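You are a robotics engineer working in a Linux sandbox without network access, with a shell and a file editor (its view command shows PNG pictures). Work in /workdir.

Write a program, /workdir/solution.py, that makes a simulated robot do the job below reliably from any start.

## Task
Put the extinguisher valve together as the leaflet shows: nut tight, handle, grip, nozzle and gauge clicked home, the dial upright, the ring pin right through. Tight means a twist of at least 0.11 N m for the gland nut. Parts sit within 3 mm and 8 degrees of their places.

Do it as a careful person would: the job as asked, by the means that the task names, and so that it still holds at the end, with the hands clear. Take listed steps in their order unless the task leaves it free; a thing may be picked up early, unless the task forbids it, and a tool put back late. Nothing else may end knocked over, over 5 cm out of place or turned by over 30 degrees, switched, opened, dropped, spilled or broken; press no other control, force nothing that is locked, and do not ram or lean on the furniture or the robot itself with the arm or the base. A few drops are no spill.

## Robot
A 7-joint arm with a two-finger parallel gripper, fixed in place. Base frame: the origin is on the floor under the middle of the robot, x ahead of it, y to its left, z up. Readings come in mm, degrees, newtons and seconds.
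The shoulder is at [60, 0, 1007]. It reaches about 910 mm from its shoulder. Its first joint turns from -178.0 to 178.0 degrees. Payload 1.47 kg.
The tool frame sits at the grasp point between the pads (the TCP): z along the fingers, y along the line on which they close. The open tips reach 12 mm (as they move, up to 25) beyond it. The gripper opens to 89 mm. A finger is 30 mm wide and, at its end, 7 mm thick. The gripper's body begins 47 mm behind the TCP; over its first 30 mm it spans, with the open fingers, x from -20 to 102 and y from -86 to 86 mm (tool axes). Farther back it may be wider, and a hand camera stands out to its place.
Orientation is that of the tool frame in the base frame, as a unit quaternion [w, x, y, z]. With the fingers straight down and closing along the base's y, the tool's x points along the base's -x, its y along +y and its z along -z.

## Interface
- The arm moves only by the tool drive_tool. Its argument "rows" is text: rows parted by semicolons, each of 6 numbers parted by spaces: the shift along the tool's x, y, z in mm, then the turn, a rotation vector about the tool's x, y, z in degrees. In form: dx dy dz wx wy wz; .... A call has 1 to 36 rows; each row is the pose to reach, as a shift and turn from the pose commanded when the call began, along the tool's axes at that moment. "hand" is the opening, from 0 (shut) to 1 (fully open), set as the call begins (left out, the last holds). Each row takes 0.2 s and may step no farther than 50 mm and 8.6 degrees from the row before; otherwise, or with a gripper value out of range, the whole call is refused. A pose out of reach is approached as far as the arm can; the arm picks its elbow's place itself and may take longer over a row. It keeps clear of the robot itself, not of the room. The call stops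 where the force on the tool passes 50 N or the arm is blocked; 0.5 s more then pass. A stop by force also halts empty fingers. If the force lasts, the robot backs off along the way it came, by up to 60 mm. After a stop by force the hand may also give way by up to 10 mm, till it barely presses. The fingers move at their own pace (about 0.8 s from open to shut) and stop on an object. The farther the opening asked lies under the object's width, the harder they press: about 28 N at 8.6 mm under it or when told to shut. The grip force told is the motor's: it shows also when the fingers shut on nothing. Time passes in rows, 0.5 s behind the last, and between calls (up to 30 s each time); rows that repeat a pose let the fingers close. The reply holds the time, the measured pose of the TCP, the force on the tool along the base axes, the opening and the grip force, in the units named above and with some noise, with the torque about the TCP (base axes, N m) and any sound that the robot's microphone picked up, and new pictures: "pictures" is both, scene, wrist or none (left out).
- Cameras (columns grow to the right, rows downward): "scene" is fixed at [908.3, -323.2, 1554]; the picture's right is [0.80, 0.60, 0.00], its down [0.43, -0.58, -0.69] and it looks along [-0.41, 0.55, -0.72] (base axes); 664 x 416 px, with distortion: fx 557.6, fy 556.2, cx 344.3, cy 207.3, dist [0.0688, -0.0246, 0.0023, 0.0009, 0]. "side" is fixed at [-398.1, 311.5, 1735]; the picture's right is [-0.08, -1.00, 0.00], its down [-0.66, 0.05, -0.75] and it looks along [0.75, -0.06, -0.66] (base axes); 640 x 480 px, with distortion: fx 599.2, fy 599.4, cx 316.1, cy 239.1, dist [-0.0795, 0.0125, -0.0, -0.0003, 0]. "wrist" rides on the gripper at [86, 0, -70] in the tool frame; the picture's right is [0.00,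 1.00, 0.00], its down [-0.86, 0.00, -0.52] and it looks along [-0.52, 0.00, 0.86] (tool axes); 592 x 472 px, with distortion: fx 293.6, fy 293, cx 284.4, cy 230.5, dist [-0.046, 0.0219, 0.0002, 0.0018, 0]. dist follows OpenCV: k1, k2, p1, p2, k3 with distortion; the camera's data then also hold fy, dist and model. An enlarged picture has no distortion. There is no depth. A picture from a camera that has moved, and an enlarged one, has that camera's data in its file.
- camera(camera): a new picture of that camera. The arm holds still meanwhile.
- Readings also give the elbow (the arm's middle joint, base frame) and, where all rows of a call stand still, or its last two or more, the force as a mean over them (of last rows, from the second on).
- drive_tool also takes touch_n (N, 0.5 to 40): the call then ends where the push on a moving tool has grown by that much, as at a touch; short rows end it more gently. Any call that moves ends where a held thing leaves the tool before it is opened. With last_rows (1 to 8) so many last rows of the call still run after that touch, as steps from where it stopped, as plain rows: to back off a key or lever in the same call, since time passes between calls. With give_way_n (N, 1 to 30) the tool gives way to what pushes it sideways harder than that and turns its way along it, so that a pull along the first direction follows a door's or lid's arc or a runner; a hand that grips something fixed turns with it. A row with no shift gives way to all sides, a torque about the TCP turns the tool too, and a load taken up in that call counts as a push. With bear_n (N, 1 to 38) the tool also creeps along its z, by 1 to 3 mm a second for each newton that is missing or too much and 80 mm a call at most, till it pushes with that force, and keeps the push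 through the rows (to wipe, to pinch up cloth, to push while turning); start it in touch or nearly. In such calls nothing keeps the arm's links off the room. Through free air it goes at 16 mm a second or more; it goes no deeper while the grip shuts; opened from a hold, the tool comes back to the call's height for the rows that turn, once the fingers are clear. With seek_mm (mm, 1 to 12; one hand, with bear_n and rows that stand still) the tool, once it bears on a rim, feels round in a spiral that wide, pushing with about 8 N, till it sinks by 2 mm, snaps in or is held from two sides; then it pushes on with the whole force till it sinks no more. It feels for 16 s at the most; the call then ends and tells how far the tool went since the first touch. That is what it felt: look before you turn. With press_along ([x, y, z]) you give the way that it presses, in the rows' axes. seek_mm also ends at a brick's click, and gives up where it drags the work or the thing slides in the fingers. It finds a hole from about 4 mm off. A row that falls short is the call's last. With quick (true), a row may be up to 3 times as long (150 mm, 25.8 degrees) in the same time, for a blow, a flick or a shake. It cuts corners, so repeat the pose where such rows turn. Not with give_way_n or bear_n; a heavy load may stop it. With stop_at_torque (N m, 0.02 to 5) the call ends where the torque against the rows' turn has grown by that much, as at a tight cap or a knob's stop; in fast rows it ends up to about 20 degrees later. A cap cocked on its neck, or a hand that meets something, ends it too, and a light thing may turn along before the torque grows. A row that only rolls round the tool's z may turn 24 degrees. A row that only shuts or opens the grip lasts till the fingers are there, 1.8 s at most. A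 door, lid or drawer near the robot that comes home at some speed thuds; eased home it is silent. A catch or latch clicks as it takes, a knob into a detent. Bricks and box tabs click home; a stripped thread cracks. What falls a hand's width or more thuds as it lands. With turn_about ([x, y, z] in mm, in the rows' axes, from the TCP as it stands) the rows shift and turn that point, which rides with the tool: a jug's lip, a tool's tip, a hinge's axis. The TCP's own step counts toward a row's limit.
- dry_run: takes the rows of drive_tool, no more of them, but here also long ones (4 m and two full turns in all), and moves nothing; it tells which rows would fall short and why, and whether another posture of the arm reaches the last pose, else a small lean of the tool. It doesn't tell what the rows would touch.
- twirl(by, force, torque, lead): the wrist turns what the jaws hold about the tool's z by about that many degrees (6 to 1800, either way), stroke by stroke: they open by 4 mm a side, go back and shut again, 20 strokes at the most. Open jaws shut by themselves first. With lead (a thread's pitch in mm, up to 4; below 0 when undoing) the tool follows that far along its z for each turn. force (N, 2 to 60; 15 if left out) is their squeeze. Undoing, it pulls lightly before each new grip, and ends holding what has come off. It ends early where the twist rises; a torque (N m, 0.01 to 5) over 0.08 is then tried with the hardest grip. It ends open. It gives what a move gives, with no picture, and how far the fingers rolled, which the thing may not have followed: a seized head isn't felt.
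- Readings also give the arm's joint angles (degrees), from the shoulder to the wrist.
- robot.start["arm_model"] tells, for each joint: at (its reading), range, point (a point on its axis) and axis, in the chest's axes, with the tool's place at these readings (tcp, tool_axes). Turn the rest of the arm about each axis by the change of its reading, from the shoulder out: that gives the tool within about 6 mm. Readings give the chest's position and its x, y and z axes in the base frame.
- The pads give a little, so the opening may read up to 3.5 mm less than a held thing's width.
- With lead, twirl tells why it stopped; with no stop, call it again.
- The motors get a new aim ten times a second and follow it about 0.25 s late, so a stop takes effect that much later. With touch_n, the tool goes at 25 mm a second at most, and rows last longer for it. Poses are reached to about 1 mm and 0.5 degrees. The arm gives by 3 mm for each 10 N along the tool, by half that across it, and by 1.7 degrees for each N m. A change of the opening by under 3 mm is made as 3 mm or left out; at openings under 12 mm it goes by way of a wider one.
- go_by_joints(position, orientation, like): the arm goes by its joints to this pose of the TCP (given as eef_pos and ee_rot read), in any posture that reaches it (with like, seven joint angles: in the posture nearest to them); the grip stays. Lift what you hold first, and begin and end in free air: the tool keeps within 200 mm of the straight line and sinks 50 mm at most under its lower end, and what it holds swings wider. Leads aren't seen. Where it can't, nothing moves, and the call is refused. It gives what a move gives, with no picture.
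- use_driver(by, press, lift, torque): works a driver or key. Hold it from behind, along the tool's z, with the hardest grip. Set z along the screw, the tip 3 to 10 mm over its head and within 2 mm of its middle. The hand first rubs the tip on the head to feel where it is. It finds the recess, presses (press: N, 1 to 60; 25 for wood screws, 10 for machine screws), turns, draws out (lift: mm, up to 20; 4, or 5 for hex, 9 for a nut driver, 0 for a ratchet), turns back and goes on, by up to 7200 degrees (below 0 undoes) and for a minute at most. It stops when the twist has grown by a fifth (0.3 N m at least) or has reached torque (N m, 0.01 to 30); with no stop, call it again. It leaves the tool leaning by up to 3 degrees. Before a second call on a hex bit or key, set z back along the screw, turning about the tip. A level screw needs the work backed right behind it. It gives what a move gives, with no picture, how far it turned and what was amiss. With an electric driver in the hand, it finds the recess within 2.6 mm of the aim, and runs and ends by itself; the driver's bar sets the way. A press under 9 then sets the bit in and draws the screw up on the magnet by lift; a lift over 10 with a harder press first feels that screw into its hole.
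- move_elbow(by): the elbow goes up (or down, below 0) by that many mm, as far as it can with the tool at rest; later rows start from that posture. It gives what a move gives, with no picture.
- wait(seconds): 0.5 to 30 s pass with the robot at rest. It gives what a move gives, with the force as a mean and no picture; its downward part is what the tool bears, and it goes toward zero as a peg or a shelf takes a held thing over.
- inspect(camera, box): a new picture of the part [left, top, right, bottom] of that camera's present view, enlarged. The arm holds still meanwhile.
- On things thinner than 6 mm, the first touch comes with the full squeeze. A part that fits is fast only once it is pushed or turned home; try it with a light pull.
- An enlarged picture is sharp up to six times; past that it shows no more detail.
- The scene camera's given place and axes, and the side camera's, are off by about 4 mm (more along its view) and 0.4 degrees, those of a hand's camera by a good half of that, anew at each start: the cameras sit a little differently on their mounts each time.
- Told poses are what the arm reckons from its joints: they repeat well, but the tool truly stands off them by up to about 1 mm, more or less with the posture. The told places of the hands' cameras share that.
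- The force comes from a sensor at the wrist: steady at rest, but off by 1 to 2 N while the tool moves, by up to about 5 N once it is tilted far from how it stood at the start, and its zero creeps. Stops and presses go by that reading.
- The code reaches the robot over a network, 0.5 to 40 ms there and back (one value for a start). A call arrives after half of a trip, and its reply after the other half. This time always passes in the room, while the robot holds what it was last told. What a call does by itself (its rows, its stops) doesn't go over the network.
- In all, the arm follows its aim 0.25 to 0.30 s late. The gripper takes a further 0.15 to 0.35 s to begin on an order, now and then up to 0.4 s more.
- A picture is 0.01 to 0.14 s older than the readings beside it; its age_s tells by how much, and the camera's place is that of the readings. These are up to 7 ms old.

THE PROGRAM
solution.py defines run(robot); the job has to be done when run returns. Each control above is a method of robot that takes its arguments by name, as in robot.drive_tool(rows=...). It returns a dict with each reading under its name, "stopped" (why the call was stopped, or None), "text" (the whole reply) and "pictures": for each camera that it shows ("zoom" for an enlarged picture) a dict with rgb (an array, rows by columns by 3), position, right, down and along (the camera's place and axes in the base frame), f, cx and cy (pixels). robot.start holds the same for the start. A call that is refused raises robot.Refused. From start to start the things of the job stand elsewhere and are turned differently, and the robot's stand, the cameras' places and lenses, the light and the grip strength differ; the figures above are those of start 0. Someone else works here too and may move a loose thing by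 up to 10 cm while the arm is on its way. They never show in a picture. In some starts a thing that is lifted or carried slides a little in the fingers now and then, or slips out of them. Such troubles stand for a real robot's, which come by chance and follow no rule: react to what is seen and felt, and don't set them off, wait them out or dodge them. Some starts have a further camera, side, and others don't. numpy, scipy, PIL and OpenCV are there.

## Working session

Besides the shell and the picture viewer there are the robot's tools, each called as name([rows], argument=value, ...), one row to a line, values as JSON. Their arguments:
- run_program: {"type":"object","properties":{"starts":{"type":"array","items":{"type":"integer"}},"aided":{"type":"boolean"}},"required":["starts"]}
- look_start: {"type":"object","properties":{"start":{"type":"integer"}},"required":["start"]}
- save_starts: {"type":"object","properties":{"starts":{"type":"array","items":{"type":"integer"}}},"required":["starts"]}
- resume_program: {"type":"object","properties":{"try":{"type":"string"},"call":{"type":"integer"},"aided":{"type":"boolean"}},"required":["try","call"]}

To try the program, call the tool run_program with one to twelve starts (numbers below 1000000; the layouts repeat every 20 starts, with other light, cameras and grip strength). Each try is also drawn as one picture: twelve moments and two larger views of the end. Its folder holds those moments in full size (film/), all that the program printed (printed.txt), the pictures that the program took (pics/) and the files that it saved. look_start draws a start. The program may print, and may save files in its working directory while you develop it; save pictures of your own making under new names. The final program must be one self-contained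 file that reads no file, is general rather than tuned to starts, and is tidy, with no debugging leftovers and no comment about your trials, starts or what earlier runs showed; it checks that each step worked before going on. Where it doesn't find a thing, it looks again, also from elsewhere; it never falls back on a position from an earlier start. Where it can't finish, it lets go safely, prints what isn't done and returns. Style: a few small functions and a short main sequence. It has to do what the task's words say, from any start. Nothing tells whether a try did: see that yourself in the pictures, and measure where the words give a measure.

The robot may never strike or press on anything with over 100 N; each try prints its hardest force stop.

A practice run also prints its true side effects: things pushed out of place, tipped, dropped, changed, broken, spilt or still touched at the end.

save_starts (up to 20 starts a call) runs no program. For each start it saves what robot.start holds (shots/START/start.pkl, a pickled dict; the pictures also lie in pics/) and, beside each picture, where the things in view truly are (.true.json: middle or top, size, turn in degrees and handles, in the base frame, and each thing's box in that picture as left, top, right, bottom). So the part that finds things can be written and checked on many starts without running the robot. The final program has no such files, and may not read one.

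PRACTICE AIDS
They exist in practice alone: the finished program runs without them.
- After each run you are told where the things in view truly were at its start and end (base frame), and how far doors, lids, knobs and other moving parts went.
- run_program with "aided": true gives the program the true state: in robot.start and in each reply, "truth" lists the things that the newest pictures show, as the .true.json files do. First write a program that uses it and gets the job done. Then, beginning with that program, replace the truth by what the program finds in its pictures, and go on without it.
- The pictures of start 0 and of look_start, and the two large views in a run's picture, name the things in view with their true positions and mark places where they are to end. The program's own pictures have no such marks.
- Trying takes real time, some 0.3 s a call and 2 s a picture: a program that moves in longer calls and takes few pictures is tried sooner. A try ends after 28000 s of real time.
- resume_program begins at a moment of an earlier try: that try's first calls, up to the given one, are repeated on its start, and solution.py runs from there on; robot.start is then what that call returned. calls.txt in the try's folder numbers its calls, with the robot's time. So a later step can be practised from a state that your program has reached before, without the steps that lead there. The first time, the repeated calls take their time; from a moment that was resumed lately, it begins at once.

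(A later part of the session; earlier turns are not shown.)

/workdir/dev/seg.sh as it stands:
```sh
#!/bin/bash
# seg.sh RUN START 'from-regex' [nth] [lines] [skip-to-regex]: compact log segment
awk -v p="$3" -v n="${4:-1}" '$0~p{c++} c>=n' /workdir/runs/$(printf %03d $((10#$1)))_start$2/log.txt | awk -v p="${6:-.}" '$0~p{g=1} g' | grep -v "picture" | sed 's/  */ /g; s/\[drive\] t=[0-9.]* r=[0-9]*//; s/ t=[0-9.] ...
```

run_program(starts=[0,2,3,5,36,37], aided=true)

```text
start 0: the program ran to its end; ended at 2030 s after 1126 calls; force stops 1, the hardest at 50 N; side effects: none; picture: runs/034_start0/film.png
truly, at the start (base frame, mm): valve spring middle [662.0, 330.0, 762.0], turned 8.0 degrees; valve stem middle [870.0, 199.0, 772.0], turned 142.0 degrees; ring pin middle [718.0, 150.0, 791.0], turned -41.0 degrees; gland nut middle [506.0, 187.0, 758.0], turned 143.0 degrees; carrying handle middle [553.0, 392.0, 769.0], turned -157.0 degrees; squeeze grip middle [395.0, 352.0, 758.0], turned -130.0 degrees; pressure gauge middle [745.0, 228.0, 762.0], turned 174.0 degrees; nozzle middle [722.0, 63.0, 786.0], turned 138.0 degrees
truly, at the end (base frame, mm): valve spring middle [616.0, 285.0, 826.0], turned -134.0 degrees; valve stem middle [616.0, 285.0, 851.0], turned 134.0 degrees; ring pin middle [596.0, 364.0, 755.0], turned 141.0 degrees; gland nut middle [617.0, 284.0, 848.0], turned 26.0 degrees; carrying handle middle [589.0, 310.0, 853.0], turned -46.0 degrees; squeeze grip middle [589.0, 309.0, 863.0], turned -45.0 degrees; pressure gauge middle [745.0, 228.0, 762.0], turned 174.0 degrees; nozzle middle [722.0, 63.0, 786.0], turned 138.0 degrees
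the spring slipped out of the fingers; trying again
the stem slipped out of the fingers; trying again
the gland nut slipped out of the fingers; trying again
the handle slipped out of the fingers; trying again
the grip slipped out of the fingers; trying again
the ring pin slipped out of the fingers; trying again
the hand was held up on its way; trying again
the hand was held up on its way; trying again
the hand was held up on its way; trying again
Stopped: the ring pin could not be fitted. Not done: ring pin, gauge, nozzle.

start 2: the program ran to its end; ended at 1974 s after 1073 calls; force stops 0; side effects: none; picture: runs/034_start2/film.png
truly, at the start (base frame, mm): valve spring middle [642.0, 187.0, 762.0], turned 7.0 degrees; valve stem middle [606.0, 221.0, 772.0], turned -73.0 degrees; ring pin middle [702.0, 92.0, 791.0], turned -62.0 degrees; gland nut middle [533.0, -40.0, 758.0], turned 146.0 degrees; carrying handle middle [516.0, 294.0, 769.0], turned -173.0 degrees; squeeze grip middle [363.0, 154.0, 758.0], turned 158.0 degrees; pressure gauge middle [683.0, -148.0, 762.0], turned -45.0 degrees; nozzle middle [719.0, -86.0, 759.0], turned -79.0 degrees; valve parts holder middle [661.0, 36.0, 762.0], turned -62.0 degrees
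truly, at the end (base frame, mm): valve spring middle [547.0, 143.0, 826.0], turned -27.0 degrees; valve stem middle [546.0, 143.0, 851.0], turned 50.0 degrees; ring pin middle [551.0, 31.0, 764.0], turned -104.0 degrees; gland nut middle [546.0, 143.0, 848.0], turned -148.0 degrees; carrying handle middle [523.0, 166.0, 855.0], turned -45.0 degrees; squeeze grip middle [525.0, 164.0, 882.0], turned -46.0 degrees; pressure gauge middle [683.0, -148.0, 762.0], turned -45.0 degrees; nozzle middle [719.0, -86.0, 759.0], turned -79.0 degrees; valve parts holder middle [652.0, 46.0, 763.0], turned -69.0 degrees
the spring slipped out of the fingers; trying again
the stem slipped out of the fingers; trying again
the gland nut was not gripped properly; trying again
the gland nut slipped out of the fingers; trying again
the handle slipped out of the fingers; trying again
the grip slipped out of the fingers; trying again
the grip slipped out of the fingers; trying again
the ring pin slipped out of the fingers; trying again
Stopped: the ring pin could not be fitted. Not done: ring pin, gauge, nozzle.

start 3: the program ran to its end; ended at 1432 s after 606 calls; force stops 0; side effects: none; picture: runs/034_start3/film.png
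truly, at the start (base frame, mm): valve spring middle [441.0, -227.0, 757.0], turned 0.0 degrees; valve stem middle [516.0, -334.0, 772.0], turned -84.0 degrees; ring pin middle [469.0, -273.0, 791.0], turned -91.0 degrees; gland nut middle [331.0, -76.0, 758.0], turned 138.0 degrees; carrying handle middle [518.0, 23.0, 769.0], turned 65.0 degrees; squeeze grip middle [354.0, 54.0, 758.0], turned -100.0 degrees; pressure gauge middle [545.0, -241.0, 762.0], turned -21.0 degrees; nozzle middle [442.0, -402.0, 759.0], turned 150.0 degrees; valve parts holder middle [406.0, -303.0, 762.0], turned -91.0 degrees; tap bonnet middle [417.0, -495.0, 759.0], turned 90.0 degrees; tap plunger middle [427.0, -560.0, 773.0], turned 90.0 degrees; tap bonnet middle [487.0, -495.0, 759.0], turned 90.0 degrees; tap spring middle [427.0, -625.0, 767.0], turned 90.0 degrees; tap plunger middle [487.0, -560.0, 773.0], turned 90.0 degrees
truly, at the end (base frame, mm): valve spring middle [437.0, -134.0, 826.0], turned -61.0 degrees; valve stem middle [437.0, -134.0, 851.0], turned 118.0 degrees; ring pin middle [469.0, -273.0, 791.0], turned -91.0 degrees; gland nut middle [524.0, -60.0, 758.0], turned -54.0 degrees; carrying handle middle [518.0, 23.0, 769.0], turned 65.0 degrees; squeeze grip middle [354.0, 54.0, 758.0], turned -100.0 degrees; pressure gauge middle [545.0, -241.0, 762.0], turned -21.0 degrees; nozzle middle [442.0, -402.0, 759.0], turned 150.0 degrees; valve parts holder middle [406.0, -303.0, 762.0], turned -91.0 degrees; tap bonnet middle [417.0, -495.0, 759.0], turned 90.0 degrees; tap plunger middle [427.0, -560.0, 773.0], turned 90.0 degrees; tap bonnet middle [487.0, -495.0, 759.0], turned 90.0 degrees; tap spring middle [427.0, -625.0, 767.0], turned 90.0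 degrees; tap plunger middle [487.0, -560.0, 773.0], turned 90.0 degrees
the spring slipped out of the fingers; trying again
the stem slipped out of the fingers; trying again
the gland nut slipped out of the fingers; trying again
Stopped: the gland nut could not be fitted. Not done: gland nut, handle, grip, ring pin, gauge, nozzle.

start 5: the program ran to its end; ended at 1457 s after 638 calls; force stops 0; side effects: none; picture: runs/034_start5/film.png
truly, at the start (base frame, mm): valve spring middle [503.0, 62.0, 762.0], turned -178.0 degrees; valve stem middle [346.0, 274.0, 772.0], turned 18.0 degrees; ring pin middle [608.0, 216.0, 791.0], turned -43.0 degrees; gland nut middle [440.0, 176.0, 758.0], turned -122.0 degrees; carrying handle middle [390.0, 413.0, 769.0], turned -70.0 degrees; squeeze grip middle [270.0, 338.0, 758.0], turned -94.0 degrees; pressure gauge middle [725.0, 114.0, 762.0], turned 67.0 degrees; nozzle middle [673.0, 57.0, 759.0], turned -98.0 degrees; leaflet middle [717.0, 399.0, 883.0], turned -52.0 degrees
truly, at the end (base frame, mm): valve spring middle [475.0, 285.0, 826.0], turned 78.0 degrees; valve stem middle [476.0, 285.0, 851.0], turned -118.0 degrees; ring pin middle [608.0, 216.0, 791.0], turned -43.0 degrees; gland nut middle [291.0, 236.0, 758.0], turned 45.0 degrees; carrying handle middle [390.0, 413.0, 769.0], turned -70.0 degrees; squeeze grip middle [270.0, 338.0, 758.0], turned -94.0 degrees; pressure gauge middle [725.0, 114.0, 762.0], turned 67.0 degrees; nozzle middle [673.0, 57.0, 759.0], turned -98.0 degrees; leaflet middle [717.0, 399.0, 883.0], turned -52.0 degrees
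the spring was not gripped properly; trying again
the spring slipped out of the fingers; trying again
the stem slipped out of the fingers; trying again
the gland nut slipped out of the fingers; trying again
Stopped: the gland nut could not be fitted. Not done: gland nut, handle, grip, ring pin, gauge, nozzle.

start 36: the program ran to its end; ended at 1358 s after 625 calls; force stops 0; side effects: none; picture: runs/034_start36/film.png
truly, at the start (base frame, mm): valve spring middle [21.0, 528.0, 762.0], turned -62.0 degrees; valve stem middle [244.0, 433.0, 772.0], turned 6.0 degrees; ring pin middle [288.0, 635.0, 791.0], turned -7.0 degrees; gland nut middle [296.0, 426.0, 758.0], turned -119.0 degrees; carrying handle middle [156.0, 645.0, 769.0], turned -167.0 degrees; squeeze grip middle [167.0, 435.0, 758.0], turned -133.0 degrees; pressure gauge middle [426.0, 669.0, 762.0], turned -132.0 degrees; nozzle middle [415.0, 518.0, 759.0], turned -158.0 degrees; tap bonnet middle [495.0, 517.0, 759.0], turned 180.0 degrees
truly, at the end (base frame, mm): valve spring middle [135.0, 537.0, 826.0], turned 92.0 degrees; valve stem middle [135.0, 537.0, 851.0], turned -64.0 degrees; ring pin middle [288.0, 635.0, 791.0], turned -7.0 degrees; gland nut middle [215.0, 378.0, 758.0], turned 122.0 degrees; carrying handle middle [156.0, 645.0, 769.0], turned -167.0 degrees; squeeze grip middle [167.0, 435.0, 758.0], turned -133.0 degrees; pressure gauge middle [426.0, 669.0, 762.0], turned -132.0 degrees; nozzle middle [415.0, 518.0, 759.0], turned -158.0 degrees; tap bonnet middle [495.0, 517.0, 759.0], turned 180.0 degrees
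the spring slipped out of the fingers; trying again
the stem slipped out of the fingers; trying again
the gland nut slipped out of the fingers; trying again
Stopped: the gland nut could not be fitted. Not done: gland nut, handle, grip, ring pin, gauge, nozzle.

start 37: the program ran to its end; ended at 2106 s after 1105 calls; force stops 0; side effects: none; picture: runs/034_start37/film.png
truly, at the start (base frame, mm): valve spring middle [453.0, 82.0, 762.0], turned 151.0 degrees; valve stem middle [409.0, 130.0, 772.0], turned -122.0 degrees; ring pin middle [665.0, 147.0, 791.0], turned -63.0 degrees; gland nut middle [371.0, 185.0, 758.0], turned -8.0 degrees; carrying handle middle [403.0, 378.0, 769.0], turned 99.0 degrees; squeeze grip middle [293.0, 293.0, 758.0], turned -170.0 degrees; pressure gauge middle [684.0, 20.0, 762.0], turned -137.0 degrees; nozzle middle [627.0, 11.0, 759.0], turned -88.0 degrees; leaflet middle [671.0, 404.0, 883.0], turned -39.0 degrees
truly, at the end (base frame, mm): valve spring middle [475.0, 213.0, 826.0], turned 26.0 degrees; valve stem middle [476.0, 214.0, 851.0], turned -24.0 degrees; ring pin middle [453.0, 124.0, 752.0], turned 47.0 degrees; gland nut middle [475.0, 214.0, 848.0], turned 90.0 degrees; carrying handle middle [452.0, 237.0, 855.0], turned -45.0 degrees; squeeze grip middle [454.0, 235.0, 882.0], turned -45.0 degrees; pressure gauge middle [684.0, 20.0, 762.0], turned -137.0 degrees; nozzle middle [627.0, 11.0, 759.0], turned -88.0 degrees; leaflet middle [671.0, 404.0, 883.0], turned -39.0 degrees
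the spring slipped out of the fingers; trying again
the stem slipped out of the fingers; trying again
the gland nut slipped out of the fingers; trying again
the handle slipped out of the fingers; trying again
the grip was not gripped properly; trying again
the grip slipped out of the fingers; trying again
the ring pin slipped out of the fingers; trying again
the fingers met something at the ring pin; trying again
the fingers met something at the ring pin; trying again
the hand was held up on its way; trying again
the hand was held up on its way; trying again
the hand was held up on its way; trying again
the hand was held up on its way; trying again
the hand was held up on its way; trying again
the hand was held up on its way; trying again
the hand was held up on its way; trying again
the hand was held up on its way; trying again
Stopped: the ring pin could not be fitted. Not done: ring pin, gauge, nozzle.
```

```bash
cd /workdir; for s in 3 5 36; do echo "== $s"; sed -n '/DROPPED gland/,$p' runs/034_start$s/log.txt | grep "DROPPED\|PLAN\|pregrasp\|inhand\|DRAG\|PRINT\|final" | cut -c1-125 | sed 's/  */ /g; s/moved.*err/err/' | head -16; done
```

```text
== 3
DROPPED gland nut [-20. 80. 34.] 66 call 263
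PRINT the gland nut slipped out of the fingers; trying again call 264
 final nut p69 0.36 err [-20.8 80.8 -62.5] tilt 66/0
 DRAG call 305
 DRAG call 323
 DRAG call 341
 DRAG call 359
 DRAG call 377
 DRAG call 395
 DRAG call 413
 DRAG call 431
 DRAG call 449
 DRAG call 467
 DRAG call 485
 DRAG call 503
 DRAG call 521
== 5
DROPPED gland nut [ -6. -120. 8.] 180 call 299
PRINT the gland nut slipped out of the fingers; trying again call 300
 final nut p87 0.32 err [ -6.5 -119.7 -88.5] tilt 180/0
 DRAG call 339
 DRAG call 357
 DRAG call 375
 DRAG call 393
 DRAG call 411
 DRAG call 429
 DRAG call 447
 DRAG call 465
 DRAG call 483
 DRAG call 501
 DRAG call 519
 DRAG call 537
 DRAG call 555
== 36
DROPPED gland nut [ 138. -129. 7.] 180 call 286
PRINT the gland nut slipped out of the fingers; trying again call 287
 final nut p74 0.24 err [ 137.8 -128.7 -89.6] tilt 180/0
 DRAG call 324
 DRAG call 342
 DRAG call 360
 DRAG call 378
 DRAG call 396
 DRAG call 414
 DRAG call 432
 DRAG call 450
 DRAG call 468
 DRAG call 486
 DRAG call 504
 DRAG call 522
 DRAG call 540
```

```bash
cd /workdir && for s in 0 2 37; do echo "== $s"; sed -n '/DROPPED ring/,$p' runs/034_start$s/log.txt | grep "DROPPED\|PLAN\|pregrasp\|inhand\|DRAG\|PRINT\|final" | cut -c1-135 | sed 's/  */ /g; s/moved.*err/err/' | head -22; done
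```

```text
== 0
DROPPED ring pin [-111. 75. 2.] 90 call 642
PRINT the ring pin slipped out of the fingers; trying again call 643
 final pin p155 0.19 err [ -99.2 85.8 -117.7] tilt 90/90
 DRAG clicked call 686
 DRAG clicked call 704
 DRAG call 722
PLAN ring pin rest 0 STOPOVER 20.1 w 28.6 tilts [0, 0] at [-128. 10. 2.] call 741
 pregrasp pin p176 0.95 err [ 0.4 -1.2 0.2] tilt 90/90
 inhand pin p177 0.91 err [ 0.2 -1. 0.8] tilt 90/90
PLAN ring pin rest 0 SEAT 5.3 w 28.6 tilts [0, 0] at [ 176. -155. 20.] call 771
 pregrasp pin p180 0.64 err [ 1. -1. 5.5] tilt 107/90
 inhand pin p181 0.61 err [-0.2 -0.7 5.3] tilt 107/90
 final pin p183 0.16 err [ -45.8 -12.8 -107. ] tilt 106/90
 final pin p185 0.17 err [ -45.9 -12.5 -107. ] tilt 106/90
 DRAG call 835
PRINT the hand was held up on its way; trying again call 839
 DRAG call 850
 DRAG call 873
 DRAG call 892
PLAN ring pin rest 0 STOPOVER 20.2 w 28.6 tilts [0, 0] at [ -75. -101. 2.] call 908
 pregrasp pin p208 0.96 err [-1. -0.2 0.3] tilt 90/90
 inhand pin p209 0.97 err [ 0.5 -0.4 0.4] tilt 90/90
== 2
DROPPED ring pin [-118. 1. 2.] 90 call 692
PRINT the ring pin slipped out of the fingers; trying again call 693
 final pin p181 0.11 err [-105.9 12.4 -117.3] tilt 90/89
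PLAN ring pin rest 0 STOPOVER 20.6 w 28.6 tilts [0, 0] at [-117. -1. 2.] call 731
 pregrasp pin p196 0.95 err [-0.4 2. 0.3] tilt 90/90
 inhand pin p197 0.88 err [-1.4 -0.2 -0.6] tilt 90/90
 DRAG clicked call 792
 DRAG clicked call 811
 DRAG clicked call 830
 DRAG clicked call 848
 DRAG clicked call 866
 DRAG clicked call 883
 DRAG clicked call 901
 DRAG clicked call 918
 DRAG clicked call 935
 DRAG clicked call 953
 DRAG clicked call 970
 DRAG clicked call 988
 DRAG clicked call 1006
 DRAG clicked call 1024
 DRAG clicked call 1042
 DRAG clicked call 1060
== 37
DROPPED ring pin [-142. -76. 2.] 90 call 597
PRINT the ring pin slipped out of the fingers; trying again call 598
 final pin p154 0.14 err [-129.9 -66.3 -117.2] tilt 90/90
PLAN ring pin rest 0 STOPOVER 20.3 w 28.6 tilts [0, 0] at [-140. -77. 2.] call 636
 pregrasp pin p169 0.93 err [-1.5 0. 0.2] tilt 90/90
 inhand pin p170 0.93 err [ 0.3 -1.4 0.4] tilt 90/90
PLAN ring pin rest 0 SEAT 8.0 w 28.6 tilts [0, 0] at [141. -37. 19.] call 663
 pregrasp pin p173 0.62 err [-0.3 -4.2 5.6] tilt 108/90
PRINT the fingers met something at the ring pin; trying again call 669
PLAN ring pin rest 0 STOPOVER 15.6 w 28.6 tilts [0, 0] at [141. -37. 19.] call 676
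 pregrasp pin p176 0.56 err [ 0.6 -1.4 5.7] tilt 108/90
 inhand pin p177 0.53 err [ 0.8 -0.7 5. ] tilt 108/90
PLAN ring pin rest 0 SEAT 6.0 w 28.6 tilts [0, 0] at [142. -37. 19.] call 703
 pregrasp pin p180 0.54 err [-0.2 -1.1 5.6] tilt 107/90
 inhand pin p181 0.46 err [ 1.6 -1.3 5.3] tilt 107/90
 final pin p183 0.14 err [ 95. -101. -117.4] tilt 90/90
 final pin p185 0.15 err [ 95.2 -101.2 -117.4] tilt 90/89
PLAN ring pin rest 0 STOPOVER 20.2 w 28.6 tilts [0, 0] at [ 84. -111. 2.] call 763
 pregrasp pin p200 0.97 err [ 0.1 -1.2 0.2] tilt 90/90
 inhand pin p201 0.96 err [ 0.1 -1.4 0. ] tilt 90/90
PLAN ring pin rest 0 SEAT 7.1 w 28.6 tilts [0, 0] at [142. -37. 19.] call 791
 pregrasp pin p204 0.57 err [ 0.5 -1.8 5.5] tilt 107/90
```

```bash
cd /workdir && W=150 dev/seg.sh 034 37 'PLAN ring pin rest 0 STOPOVER' 1 34 | grep -v "w 88"; cat dev/t23.py; grep "CHECKPOINT gland\|CHECKPOINT ring" runs/034_start{5,2}/log.txt | awk '{print $NF}' | tr '\n' ' '
```

```text
PLAN ring pin rest 0 STOPOVER 20.3 w 28.6 tilts [0, 0] at [-140 -77 2] call 636
 637  [-83.8 -90.2 110.7] w 37.3 F [-0.4 1 -0.4] | [-142 -76 2] 90/26.0 
 638  [-83.6 -90.5 184.9] w 37.3 F [-0.2 1.1 -0.3] | [-142 -76 2] 90/26.0 
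 639 [go_by] [-171.3 -66.2 174.7] w 37.3 F [-0.2 0.5 -0.2] | [-142 -76 2] 90/26.0 
 640  [-170.8 -66.4 70.6] w 37.3 F [0.4 0.2 -0.5] | [-142 -76 2] 90/26.0 
 pregrasp pin p169 0.93 moved [0 0.3 -0] turn [-0 -0 -0] err [-1.5 0 0.2] tilt 90/90
 642  [-171.4 -65.9 55.9] w 37.3 F [0.1 0.4 -0.3] | [-142 -76 2] 90/26.0 
 643  [-171.3 -65.5 26.2] w 37.3 F [-0 0.3 -0.5] | [-142 -76 2] 90/26.0 
 644  [-171.5 -65.4 24.4] w 37.3 F [0.1 0.4 -0.4] | [-142 -76 2] 90/26.0 st 2
 645  [-171.5 -65.4 24.4] w 37.3 F [0.2 0.4 -0.3] | [-142 -76 2] 90/26.0 
 646  [-171.5 -65.2 24.9] w 29.2 F [0.2 0.5 0.5] | [-141 -76 2] 90/24.0 
 647  [-171.2 -65.9 49.4] w 29.2 F [-0.1 0.2 -0.6] | [-141 -77 27] 90/24.0 tool [32.3 0.7 22.3] 
 648  [-171.1 -65.4 225.5] w 29.2 F [0.1 0.1 -0.6] | [-140 -76 203] 90/24.0 tool [32.7 0.2 22.4] 
 649 [go_by] [131.7 -68.9 225.4] w 29.2 F [-0 0.1 -0.6] | [142 -39 202] 90/115.0 tool [31.7 0.8 23.2] 
 650  [130.5 -68.4 64.8] w 29.2 F [0.1 0.2 -0.7] | [141 -38 42] 90/116.0 tool [32.4 0.7 22.8] 
 inhand pin p170 0.93 moved [0 0.2 -0.2] turn [-0.1 0.1 -0] err [0.3 -1.4 0.4] tilt 90/90
 652  [130.2 -68.5 62.4] w 29.2 F [0.2 0.4 -0.4] | [140 -39 40] 90/116.0 tool [31.7 0.5 22.4] 
 653  [130.2 -68.4 62.5] w 29.2 F [0.2 0.4 -0.4] | [140 -39 40] 90/116.0 tool [31.7 0.4 22.5] 
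 654  [131 -68.5 46.6] w 29.2 F [0.3 0.3 -0.4] | [142 -39 27] 99/116.0 tool [31.9 1 19.6] st 8
 655  [131 -68.4 45.8] w 29.2 F [-0 0.3 -0.6] | [142 -39 26] 100/116.0 tool [31.8 1.1 19.8] st 3
 656  [131.1 -68.3 45.8] w 38.3 F [0.1 0.4 -0.6] | [142 -39 25] 108/116.0 
 657  [131.2 -68.1 86.2] w 38.3 F [0.3 0.3 -0.7] | [142 -39 25] 108/116.0 
CHECKPOINT ring pin 657
 658  [131.1 -68.7 129.6] w 38.3 F [0.3 0.3 -0.4] | [142 -39 25] 108/116.0 
 659 [go_by] [99.9 -41.4 136.2] w 38.3 F [0.4 0.1 -0.5] | [142 -39 25] 108/116.0 
PLAN ring pin rest 0 SEAT 8.0 w 28.6 tilts [0, 0] at [141 -37 19] call 663
 664  [152.8 -78.2 135.8] w 37.5 F [-0.1 0.4 -0.7] | [142 -39 25] 108/116.0 
 665 [go_by] [132.7 -68.3 129.5] w 37.5 F [0.3 0.1 -0.5] | [142 -39 25] 108/116.0 
 666  [132.2 -68.4 83.4] w 37.5 F [0.4 0.2 -0.3] | [142 -39 25] 108/116.0 
 pregrasp pin p173 0.62 moved [0.6 2.8 -0] turn [0 -0.1 -0] err [-0.3 -4.2 5.6] tilt 108/90
 668  [133 -65.5 68.4] w 37.5 F [-0 0.3 -0.3] | [142 -39 25] 108/116.0 
 669  [133 -65.7 41.9] w 37.5 F [0.1 0.2 -0.3] | [142 -39 25] 108/116.0 st 11
"""t23.py RUN START CHECKPOINT PART: replay choose_plan"""
from tools import *
from lib import *
from t14 import load_cell
from t11 import desc
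import time
run,start,c,pi=map(int,sys.argv[1:5])
cell=load_cell(run,start,c); p=cell.parts[pi]
print('pose',apply(inv(cell.valve),apply(p.pose,p.shape.middle)).round(0),'axis',(p.pose[:3,2]@cell.valve[:3,:3]).round(2),'r',norm((p.pose[:3,3]-cell.chain.shoulder)[:2]).round(),'bottom',round(bottom(p.shape,p.pose)-cell.table,1),'shoulder',apply(inv(cell.valve),cell.chain.shoulder).round())
print([(apply(inv(cell.valve),apply(T,s.middle)).round(0).tolist()) for s,T in cell.things(p) if norm(apply(T,s.middle)-p.pose[:3,3])<200])
here=Site(cell,p,p.pose)
ok=[(round(float((g.costs+here.rate(n).min(0)).min()),1),int(angle((p.pose@g.grasp)[:3,2],-Z)),int(angle(g.grasp[:3,2],-Z)),int(angle((p.pose@g.grasp)[:3,1],Z))) for n,g in enumerate(p.holds) if np.isfinite(here.rate(n)).any()]
print(len(p.holds),np.isfinite(here.strain).any(1).sum(),sorted(ok)[:12])
t=time.time()
try: print(desc(choose_plan(cell,p)),time.time()-t)
except Trouble as e: print(e)
276 306 348 366 384 402 420 438 456 474 492 510 528 546 564 582 600 618 262 279 344 400 668 698 753 802 821 839 857 875 892 910 927 944 962 979 997 1015 1033 1051 
```

```bash
cd /workdir && W=150 dev/seg.sh 034 2 'PLAN ring pin rest 0 STOPOVER' 1 95 "inhand" | grep -v "w 88\|CHECKP" | head -44; dev/py dev/t23.py 34 2 802 5; dev/py dev/t23.py 34 5 348 2
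```

```text
 inhand pin p197 0.88 moved [-0.3 -0.8 0.5] turn [-0.1 -0.1 0] err [-1.4 -0.2 -0.6] tilt 90/90
 748  [99.2 -81.8 62.6] w 29.1 F [0.8 0 1.3] | [108 -51 39] 90/-61.0 tool [32.1 -0.9 23.4] 
 749  [99.2 -81.9 62.5] w 29.1 F [0.8 0 1.1] | [108 -51 39] 90/-61.0 tool [32.2 -0.8 23.3] 
 750  [99 -82.1 49.8] w 29.1 F [0.8 0 1.1] | [108 -51 28] 92/-61.0 tool [32.4 -0.7 21.7] st 6
 751  [99.2 -81.8 47.5] w 29.1 F [0.8 0 1.1] | [108 -51 27] 99/-60.0 tool [32.1 -0.9 20.3] st 3
 752  [99.2 -81.8 47.5] w 38.1 F [0.8 0 1.2] | [107 -55 24] 109/-61.0 
 753  [98.5 -81.8 87.7] w 38.1 F [1.1 0.1 1] | [107 -55 24] 109/-61.0 
 754  [98.7 -81.4 129.8] w 38.1 F [0.8 0.1 1] | [107 -55 24] 109/-61.0 
 755 [go_by] [81.8 -76.6 138.7] w 38.1 F [0.8 0 1.3] | [107 -55 24] 109/-61.0 
 756  [82.2 -77.2 137] w 38.1 F [0.8 -0.2 1] | [107 -55 24] 109/-61.0 
 DRAG clicked call 792
 793  [90.8 -150.7 113.2] w 0.0 F [0.9 -0.1 0.7] | [107 -55 24] 109/-61.0 
 794  [90.8 -150.6 131.9] w 0.0 F [1.1 0 0.7] | [107 -55 24] 109/-61.0 
 795 [go_by] [81.9 -115 114.3] w 0.0 F [1.1 -0.2 0.8] | [107 -55 24] 109/-61.0 
 796 [go_by] [125.4 -60.1 129.9] w 0.0 F [0.9 0.1 0.8] | [107 -55 24] 109/-61.0 
 797  [125 -61 48.3] w 0.0 F [1.1 0.1 1.1] | [107 -55 24] 109/-61.0 
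 798  [124.8 -60.4 45.3] w 0.0 F [0.9 0.1 1.1] | [106 -56 24] 114/-62.0 st 3
 799  [124.6 -60.9 42.4] w 0.0 F [0.5 -0.5 3] | [105 -64 20] 122/-61.0 st 3
 800  [124.9 -60.8 42.3] w 0.0 F [-1 -1.8 6.7] | [105 -64 20] 122/-61.0 
 801  [112.2 -79.1 42.3] w 0.0 F [2.4 3.4 5] | [105 -64 20] 122/-61.0 
 802  [110.5 -81.8 69.9] w 0.0 F [1.1 0 0.8] | [105 -64 21] 122/-60.0 
 803  [110.7 -81.7 129.7] w 0.0 F [0.8 0 0.8] | [105 -64 21] 122/-60.0 
 804 [go_by] [94.9 -82.9 131.8] w 0.0 F [1 0.1 0.9] | [105 -64 21] 122/-60.0 
 805  [94.9 -83.1 124.6] w 0.0 F [0.9 0.2 1.1] | [105 -64 21] 122/-60.0 
 DRAG clicked call 811
 812  [115.7 -162.6 96.2] w 0.0 F [1 -0.2 0.9] | [105 -64 21] 122/-60.0 
 813  [115.8 -163.1 176] w 0.0 F [0.6 0.2 0.7] | [105 -64 21] 122/-60.0 
 814 [go_by] [86.8 -114.2 160] w 0.0 F [1.1 -0.1 1] | [105 -64 21] 122/-60.0 
 815 [go_by] [105.8 -57.4 175] w 0.0 F [1.1 0.2 1] | [105 -64 21] 122/-60.0 
 816  [108.2 -58.1 51.4] w 0.0 F [3 -1.5 5.7] | [106 -64 20] 103/-49.0 
 817  [108.9 -58.1 50.6] w 0.0 F [1.1 0.1 0.9] | [108 -65 20] 101/99.0 st 3
 818  [109.3 -58.2 46.3] w 0.0 F [0.8 -0.1 1.8] | [109 -64 20] 90/113.0 st 4
 819  [109.6 -58.2 46.3] w 0.0 F [0.3 -1 4.8] | [109 -64 20] 90/113.0 
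 820  [89 -53.9 46.3] w 0.0 F [5.7 -1 4.8] | [89 -59 20] 91/104.0 
 821  [84.7 -53.3 74.5] w 0.0 F [1.1 0.2 1.1] | [85 -59 20] 122/-75.0 
 822  [84.1 -53.9 129.1] w 0.0 F [1 0 1.2] | [85 -59 20] 122/-75.0 
 823 [go_by] [53.7 -80.7 133.1] w 0.0 F [1 0.3 1] | [85 -59 20] 122/-75.0 
 824  [54 -81.6 120.2] w 0.0 F [1.3 -0.2 1] | [85 -59 20] 122/-75.0 
 DRAG clicked call 830
 831  [89.2 -97.5 118.1] w 0.0 F [1 0.3 1.1] | [85 -59 20] 122/-75.0 
 832  [89.2 -97.1 131.5] w 0.0 F [1.2 0.4 1.1] | [85 -59 20] 122/-75.0 
 833 [go_by] [82 -50.2 129.9] w 0.0 F [1.2 0.2 1.1] | [85 -59 20] 122/-75.0 
 834  [81.7 -50.2 47.8] w 0.0 F [1.1 0.2 1.3] | [86 -60 20] 111/-78.0 
 835  [81.9 -49.9 46.3] w 0.0 F [1 0 2.2] | [86 -59 20] 90/-86.0 st 3
pose [110. -83.   2.] axis [-0.77 -0.64 -0.  ] r 541.0 bottom 0.1 shoulder [-241. -444.  257.]
[[0.0, 0.0, 49.0], [157.0, 6.0, 12.0], [-0.0, 0.0, 76.0], [-0.0, 0.0, 101.0], [0.0, 0.0, 97.0], [302.0, -108.0, 12.0], [284.0, -39.0, 9.0]]
42 10 [(7.1, 0, 90, 89), (7.1, 179, 90, 90)]
20.0(0,0) 1.272538185119629
pose [ -11. -145.    8.] axis [ 0.  0. -1.] r 359.0 bottom -0.3 shoulder [ -93. -495.  257.]
[[-0.0, 0.0, 49.0], [0.0, 0.0, 76.0], [0.0, 0.0, 101.0], [-184.0, -107.0, 8.0]]
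30 6 [(10.1, 60, 119, 90), (10.9, 45, 134, 89), (11.8, 45, 134, 90), (12.8, 30, 149, 89), (12.9, 30, 149, 90)]
- 20.291202306747437
```

```bash
cd /workdir && W=150 dev/seg.sh 034 0 'DROPPED ring' 1 700 | grep -v "w 88\|CHECKP" | awk '/DRAG/{c++} (c==1||c==4||c==5)' | head -60; grep -n "50 N\|pop" runs/034_start0/log.txt | cut -c1-200 | sed 's/  */ /g'
```

```text
 DRAG clicked call 686
 687  [-101.4 62.5 130.3] w 0.0 F [-0.2 0.5 0.3] | [-111 75 2] 90/-93.0 
 688  [-101.7 62.8 131] w 0.0 F [-0.3 0.7 0.3] | [-111 75 2] 90/-93.0 
 689 [go_by] [-110.6 77.6 130.7] w 0.0 F [-0.3 0.6 0.3] | [-111 75 2] 90/-93.0 
 690  [-109.7 77.6 47.7] w 0.0 F [-0.1 0.4 0.1] | [-111 75 2] 90/-93.0 
 691  [-109.6 78.1 28] w 0.0 F [-0.2 0.1 0.6] | [-111 75 2] 90/-93.0 st 9
 692  [-109.5 78.5 28] w 0.0 F [-0.4 0.4 0.5] | [-110 76 2] 90/-93.0 st 3
 693  [-109.5 78.7 28] w 0.0 F [-0.4 -0.5 3.5] | [-110 76 2] 90/-93.0 
 694  [-114 55.3 28.1] w 0.0 F [-0.2 1.9 3.6] | [-115 52 2] 90/-93.0 
 695  [-114 54.3 55.3] w 0.0 F [-0.4 0.2 -0.1] | [-114 50 2] 90/-94.0 
 696  [-114.3 53.5 129.3] w 0.0 F [-0.5 0.6 -0.2] | [-114 50 2] 90/-94.0 
 697 [go_by] [-154.9 27.8 131.2] w 0.0 F [-0.3 0.4 0.1] | [-114 50 2] 90/-94.0 
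 698  [-155.2 28.1 123.5] w 0.0 F [0 0.3 0.1] | [-114 50 2] 90/-94.0 
 DRAG call 835
 836  [10 -84.1 100] w 0.0 F [-0.7 0.6 0.2] | [-57 -24 12] 106/49.0 
 837  [10.3 -84.4 226.6] w 0.0 F [-0.6 0.9 -0.3] | [-57 -24 12] 106/49.0 
 838 [go_by] [-70.3 0 228.5] w 0.0 F [-0.5 0.9 0.3] | [-57 -24 12] 106/49.0 
 839  [-70.1 0.5 126.7] w 0.0 F [-0.8 0.8 0.4] | [-57 -24 12] 106/49.0 st 4
PRINT the hand was held up on its way; trying again call 839
 840  [-71.9 -11.9 159.5] w 0.0 F [-0.7 1 0.2] | [-57 -24 12] 106/49.0 
 841  [-72.5 -11.6 178.9] w 0.0 F [-0.4 0.8 0.3] | [-57 -24 12] 106/49.0 
 842 [go_by] [-156.8 -17.9 176.3] w 0.0 F [-0.8 0.4 -0.1] | [-57 -24 12] 106/49.0 
 843  [-157.1 -18.5 98.3] w 0.0 F [-0.6 0.8 0.7] | [-57 -24 12] 106/49.0 
 DRAG call 850
 851  [-45 -79.6 103.3] w 0.0 F [-0.6 0.7 0.2] | [-57 -24 12] 106/49.0 
 852  [-45 -79.6 179] w 0.0 F [-0.5 0.6 0] | [-57 -24 12] 106/49.0 
 853 [go_by] [3 -60.6 207.6] w 0.0 F [-0.4 0.8 0.3] | [-57 -24 12] 106/49.0 
 854 [go_by] [-18.6 -9.5 261.2] w 0.0 F [-0.4 0.8 0.4] | [-57 -24 12] 106/49.0 
 855 [go_by] [-93.9 -11.2 245.7] w 0.0 F [-0.4 0.7 0] | [-57 -24 12] 106/49.0 
 856 [go_by] [-76.7 -94.7 179.1] w 0.0 F [-0.6 0.8 0.1] | [-57 -24 12] 106/49.0 
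 857  [-59.6 -25.1 51.6] w 0.0 F [-0.4 0.8 0.3] | [-57 -24 12] 106/49.0 
 858  [-59.8 -24.6 41] w 0.0 F [-0.7 0.9 0.5] | [-60 -35 11] 105/39.0 st 6
 859  [-59.6 -25.1 28.4] w 0.0 F [-2 0.9 2] | [-60 -35 11] 105/39.0 
 860  [-59.6 -25.1 28.4] w 0.0 F [-2.8 -0.8 6.2] | [-60 -35 11] 105/39.0 
 861  [-62.3 -47.9 28.2] w 0.0 F [0.6 3.2 5.2] | [-62 -48 2] 90/32.0 
 862  [-64.1 -49.7 55.8] w 0.0 F [-0.1 0.7 -0.1] | [-62 -51 2] 90/32.0 
 863  [-70.4 -79.3 133.5] w 0.0 F [-0.4 0.5 -0.1] | [-62 -51 2] 90/32.0 
 864 [go_by] [-137.7 -114.6 130.3] w 0.0 F [-0.3 0.8 0.4] | [-62 -51 2] 90/32.0 
 865  [-136 -114.2 84.3] w 0.0 F [-0.6 0.7 0.4] | [-62 -51 2] 90/32.0 
809: 713 [drive] t=1330.4 r=1195 [-120.3 25.7 54.9] w 0.0 F [-0.8 7.5 -3.2] | [-121. 30. 2.] 90/-91.0 pop, pop 
1204: 1064 [drive] t=1928.9 r=1725 [-73.9 6.8 124.6] w 0.0 F [-0.9 1.2 2.6] | [-71. 42. 5.] 86/141.0 stopped in row 3: the force on the tool passed its limit at [('stops so far', '1, the h
1206: 1065 [drive] t=1930.3 r=1726 [-76.4 -5. 155.5] w 0.0 F [-0.6 1.5 0. ] | [-71. 42. 5.] 86/141.0 [('stops so far', '1, the hardest at 50 N')]
1208: 1066 [drive] t=1931.2 r=1727 [-77.1 -6. 178.9] w 0.0 F [-0.5 1.1 -0.1] | [-71. 42. 5.] 86/141.0 [('stops so far', '1, the hardest at 50 N')]
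1209: 1067 [go_by] t=1933.8 r=1728 [-140.1 -34.5 179. ] w 0.0 F [-0.5 1.6 0.2] | [-71. 42. 5.] 86/141.0 [('stops so far', '1, the hardest at 50 N')]
1210: 1068 [drive] t=1934.9 r=1729 [-140.3 -35.1 107.2] w 0.0 F [-0.5 1.9 0.8] | [-71. 42. 5.] 86/141.0 [('stops so far', '1, the hardest at 50 N')]
1211: 1069 [drive] t=1936.8 r=1730 [-140.3 -34.8 107.3] w 88.9 F [-0.6 1.2 0.2] | [-71. 42. 5.] 86/141.0 [('stops so far', '1, the hardest at 50 N')]
1213: 1071 [drive] t=1938.1 r=1731 [-140.2 -35. 167.2] w 88.9 F [-0.4 1. -0.3] | [-71. 42. 5.] 86/141.0 [('stops so far', '1, the hardest at 50 N')]
1214: 1072 [go_by] t=1940.0 r=1732 [-154.2 -46.4 171.7] w 88.9 F [-0.9 1.1 -0.2] | [-71. 42. 5.] 86/141.0 [('stops so far', '1, the hardest at 50 N')]
1215: 1073 [go_by] t=1942.0 r=1733 [-46.3 -77. 183.6] w 88.9 F [-1.1 1.2 0.2] | [-71. 42. 5.] 86/141.0 [('stops so far', '1, the hardest at 50 N')]
1216: 1074 [drive] t=1943.2 r=1734 [-47.3 -77. 102.5] w 88.9 F [-0.7 1.3 0. ] | [-71. 42. 5.] 86/141.0 [('stops so far', '1, the hardest at 50 N')]
1219: 1076 [drive] t=1947.7 r=1739 [-46.7 -76.3 103.3] w 0.0 F [-0.7 1.3 0.3] | [-71. 42. 5.] 86/141.0 [('stops so far', '1, the hardest at 50 N')]
1220: 1077 [drive] t=1949.0 r=1740 [-47.2 -76.9 177.6] w 0.0 F [-0.9 1.2 0.2] | [-71. 42. 5.] 86/141.0 [('stops so far', '1, the hardest at 50 N')]
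1221: 1078 [go_by] t=1952.1 r=1741 [-97.4 38.1 207.6] w 0.0 F [-0.6 1.2 0. ] | [-71. 42. 5.] 86/141.0 [('stops so far', '1, the hardest at 50 N')]
1222: 1079 [go_by] t=1955.2 r=1743 [-73.6 40.9 174.7] w 0.0 F [-0.8 1.3 0.2] | [-71. 42. 5.] 86/141.0 [('stops so far', '1, the hardest at 50 N')]
1223: 1080 [drive] t=1960.8 r=1746 [-73.8 42.3 50.4] w 0.0 F [-1. 2.3 2.7] | [-71. 42. 5.] 86/141.0 [('stops so far', '1, the hardest at 50 N')]
1224: 1081 [drive] t=1961.8 r=1747 [-73.5 41.6 48.7] w 0.0 F [-0.8 0.9 0.1] | [-71. 42. 5.] 86/141.0 stopped in row 3: the force on the tool changed by as much a [('stops so far', '1, the h
1225: 1082 [drive] t=1963.0 r=1748 [-73.6 42. 45.9] w 0.0 F [-0.8 1.4 0.3] | [-71. 42. 5.] 86/141.0 stopped in row 4: the force on the tool changed by as much a [('stops so far', '1, the h
1226: 1083 [drive] t=1964.0 r=1749 [-73.8 41.6 44.8] w 0.0 F [-0.3 3.4 1.3] | [-71. 42. 5.] 86/141.0 [('stops so far', '1, the hardest at 50 N')]
1227: 1084 [drive] t=1966.3 r=1750 [-87.7 62.4 43.8] w 0.0 F [-0.5 1.2 -0.2] | [-71. 42. 5.] 86/141.0 [('stops so far', '1, the hardest at 50 N')]
1228: 1085 [drive] t=1967.4 r=1751 [-86.8 62.3 74.3] w 0.0 F [-0.6 1.3 0.3] | [-71. 42. 5.] 86/141.0 [('stops so far', '1, the hardest at 50 N')]
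1230: 1086 [drive] t=1969.6 r=1753 [-87. 61.1 224.5] w 0.0 F [-0.8 1.1 0.4] | [-71. 42. 5.] 86/141.0 [('stops so far', '1, the hardest at 50 N')]
1231: 1087 [go_by] t=1971.3 r=1754 [-166.6 47.6 229.1] w 0.0 F [-0.8 0.9 -0.1] | [-71. 42. 5.] 86/141.0 [('stops so far', '1, the hardest at 50 N')]
1232: 1088 [drive] t=1972.8 r=1755 [-166.5 47.9 103. ] w 0.0 F [-0.6 1.1 0.6] | [-71. 42. 5.] 86/141.0 [('stops so far', '1, the hardest at 50 N')]
1233: 1089 [drive] t=1974.6 r=1756 [-166.4 47.4 102.9] w 88.9 F [-0.4 1. 0.1] | [-71. 42. 5.] 86/141.0 [('stops so far', '1, the hardest at 50 N')]
1235: 1091 [drive] t=1975.7 r=1757 [-167.1 47.8 138. ] w 88.9 F [-0.6 1.3 0. ] | [-71. 42. 5.] 86/141.0 [('stops so far', '1, the hardest at 50 N')]
1236: 1092 [go_by] t=1977.0 r=1757 [-116.7 60.5 128.1] w 88.9 F [-0.4 0. 0.4] | [-71. 42. 5.] 86/141.0 [('stops so far', '1, the hardest at 50 N')]
1237: 1093 [drive] t=1977.7 r=1758 [-115.8 61.1 128.2] w 88.9 F [-0.6 0.9 0.2] | [-71. 42. 5.] 86/141.0 [('stops so far', '1, the hardest at 50 N')]
1240: 1095 [drive] t=1982.1 r=1762 [-115.7 61. 128. ] w 0.0 F [-0.6 1.1 0.2] | [-71. 42. 5.] 86/141.0 [('stops so far', '1, the hardest at 50 N')]
1241: 1096 [drive] t=1982.9 r=1763 [-115.6 60.9 134.4] w 0.0 F [-0.3 0.7 -0.2] | [-71. 42. 5.] 86/141.0 [('stops so far', '1, the hardest at 50 N')]
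1242: 1097 [go_by] t=1984.1 r=1764 [-70.8 39.3 128.9] w 0.0 F [-0.8 1.5 0. ] | [-71. 42. 5.] 86/141.0 [('stops so far', '1, the hardest at 50 N')]
1243: 1098 [drive] t=1987.9 r=1766 [-70.1 41.4 51.7] w 0.0 F [-1.3 2.9 3.9] | [-71. 42. 5.] 86/141.0 [('stops so far', '1, the hardest at 50 N')]
1244: 1099 [drive] t=1989.2 r=1767 [-70.1 41.3 47.1] w 0.0 F [-0.4 1.6 0. ] | [-71. 42. 5.] 86/141.0 stopped in row 4: the force on the tool changed by as much a [('stops so far', '1, the h
1245: 1100 [drive] t=1990.3 r=1768 [-70. 40.8 46.7] w 0.0 F [-0.6 1.3 0.3] | [-71. 42. 5.] 86/141.0 stopped in row 3: the force on the tool changed by as much a [('stops so far', '1, the h
1246: 1101 [drive] t=1991.3 r=1769 [-70.2 41.1 45.1] w 0.0 F [-0.8 2.3 1.5] | [-71. 42. 5.] 86/141.0 [('stops so far', '1, the hardest at 50 N')]
1247: 1102 [drive] t=1993.6 r=1771 [-83.8 61.4 43.9] w 0.0 F [-0.7 1.3 0. ] | [-71. 42. 5.] 86/141.0 [('stops so far', '1, the hardest at 50 N')]
1248: 1103 [drive] t=1995.0 r=1772 [-84. 61.2 73.7] w 0.0 F [-0.4 1.1 0.1] | [-71. 42. 5.] 86/141.0 [('stops so far', '1, the hardest at 50 N')]
1250: 1104 [drive] t=1997.0 r=1773 [-84.6 60.3 224.5] w 0.0 F [-0.8 1.6 -0.3] | [-71. 42. 5.] 86/141.0 [('stops so far', '1, the hardest at 50 N')]
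1251: 1105 [go_by] t=1998.6 r=1774 [-162.9 46.2 228.8] w 0.0 F [-0.4 0.6 0. ] | [-71. 42. 5.] 86/141.0 [('stops so far', '1, the hardest at 50 N')]
1252: 1106 [drive] t=2000.9 r=1775 [-164.5 47.6 102.5] w 0.0 F [-0.6 0.8 0.4] | [-71. 42. 5.] 86/141.0 [('stops so far', '1, the hardest at 50 N')]
1253: 1107 [drive] t=2003.5 r=1776 [-163.7 47.3 102.1] w 88.9 F [-0.6 0.9 0.3] | [-71. 42. 5.] 86/141.0 [('stops so far', '1, the hardest at 50 N')]
1255: 1109 [drive] t=2004.6 r=1777 [-164.1 47.6 138.4] w 88.9 F [-0.5 1.2 0.1] | [-71. 42. 5.] 86/141.0 [('stops so far', '1, the hardest at 50 N')]
1256: 1110 [go_by] t=2005.8 r=1778 [-113.3 59. 128.3] w 88.9 F [-0.7 0.6 -0.1] | [-71. 42. 5.] 86/141.0 [('stops so far', '1, the hardest at 50 N')]
1257: 1111 [drive] t=2006.6 r=1778 [-113.1 59.7 127.5] w 88.9 F [-0.6 1.1 0.1] | [-71. 42. 5.] 86/141.0 [('stops so far', '1, the hardest at 50 N')]
1260: 1113 [drive] t=2011.3 r=1784 [-113.1 59.8 127.8] w 0.0 F [-0.7 1.3 0.3] | [-71. 42. 5.] 86/141.0 [('stops so far', '1, the hardest at 50 N')]
1261: 1114 [drive] t=2012.1 r=1784 [-113.3 59.6 134.1] w 0.0 F [-0.7 1.6 -0.4] | [-71. 42. 5.] 86/141.0 [('stops so far', '1, the hardest at 50 N')]
1262: 1115 [go_by] t=2013.3 r=1785 [-71. 39.5 129.6] w 0.0 F [-0.9 1.1 0.3] | [-71. 42. 5.] 86/141.0 [('stops so far', '1, the hardest at 50 N')]
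1263: 1116 [drive] t=2017.1 r=1787 [-69.7 40.3 49.8] w 0.0 F [-0.8 2.2 1.3] | [-71. 42. 5.] 86/141.0 [('stops so far', '1, the hardest at 50 N')]
1264: 1117 [drive] t=2018.3 r=1788 [-70.2 41. 45.1] w 0.0 F [-0.4 4.8 -0.4] | [-71. 42. 5.] 86/141.0 stopped in row 4: the force on the tool changed by as much a [('stops so far', '1, the h
1265: 1118 [drive] t=2019.4 r=1789 [-70.3 41.5 44.2] w 0.0 F [-0.9 2.6 1. ] | [-71. 42. 5.] 86/141.0 stopped in row 3: the force on the tool changed by as much a [('stops so far', '1, the h
1266: 1119 [drive] t=2020.4 r=1790 [-70.3 41.3 44.2] w 0.0 F [-0.6 3.7 2.6] | [-71. 42. 5.] 86/141.0 [('stops so far', '1, the hardest at 50 N')]
1267: 1120 [drive] t=2022.7 r=1792 [-83.4 60.7 41.5] w 0.0 F [-0.8 1.4 0. ] | [-71. 42. 5.] 86/141.0 [('stops so far', '1, the hardest at 50 N')]
1268: 1121 [drive] t=2023.9 r=1793 [-83.7 61.2 71.4] w 0.0 F [-0.8 1.1 0.1] | [-71. 42. 5.] 86/141.0 [('stops so far', '1, the hardest at 50 N')]
1270: 1122 [drive] t=2025.2 r=1794 [-82.7 60. 106.4] w 0.0 F [-0.8 1.3 0.2] | [-71. 42. 5.] 86/141.0 [('stops so far', '1, the hardest at 50 N')]
1271: 1123 [drive] t=2026.4 r=1794 [-83. 59.3 175. ] w 0.0 F [-1.1 1.3 -0.1] | [-71. 42. 5.] 86/141.0 [('stops so far', '1, the hardest at 50 N')]
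1272: 1124 [go_by] t=2028.0 r=1795 [ 171.6 -181.1 274.4] w 0.0 F [-0.1 0.8 0.5] | [-71. 42. 5.] 86/141.0 [('stops so far', '1, the hardest at 50 N')]
1273: 1125 [go_by] t=2029.6 r=1796 [ 192.6 -458. 318.2] w 0.0 F [-0.9 1.3 0.3] | [-71. 42. 5.] 86/141.0 [('stops so far', '1, the hardest at 50 N')]
```

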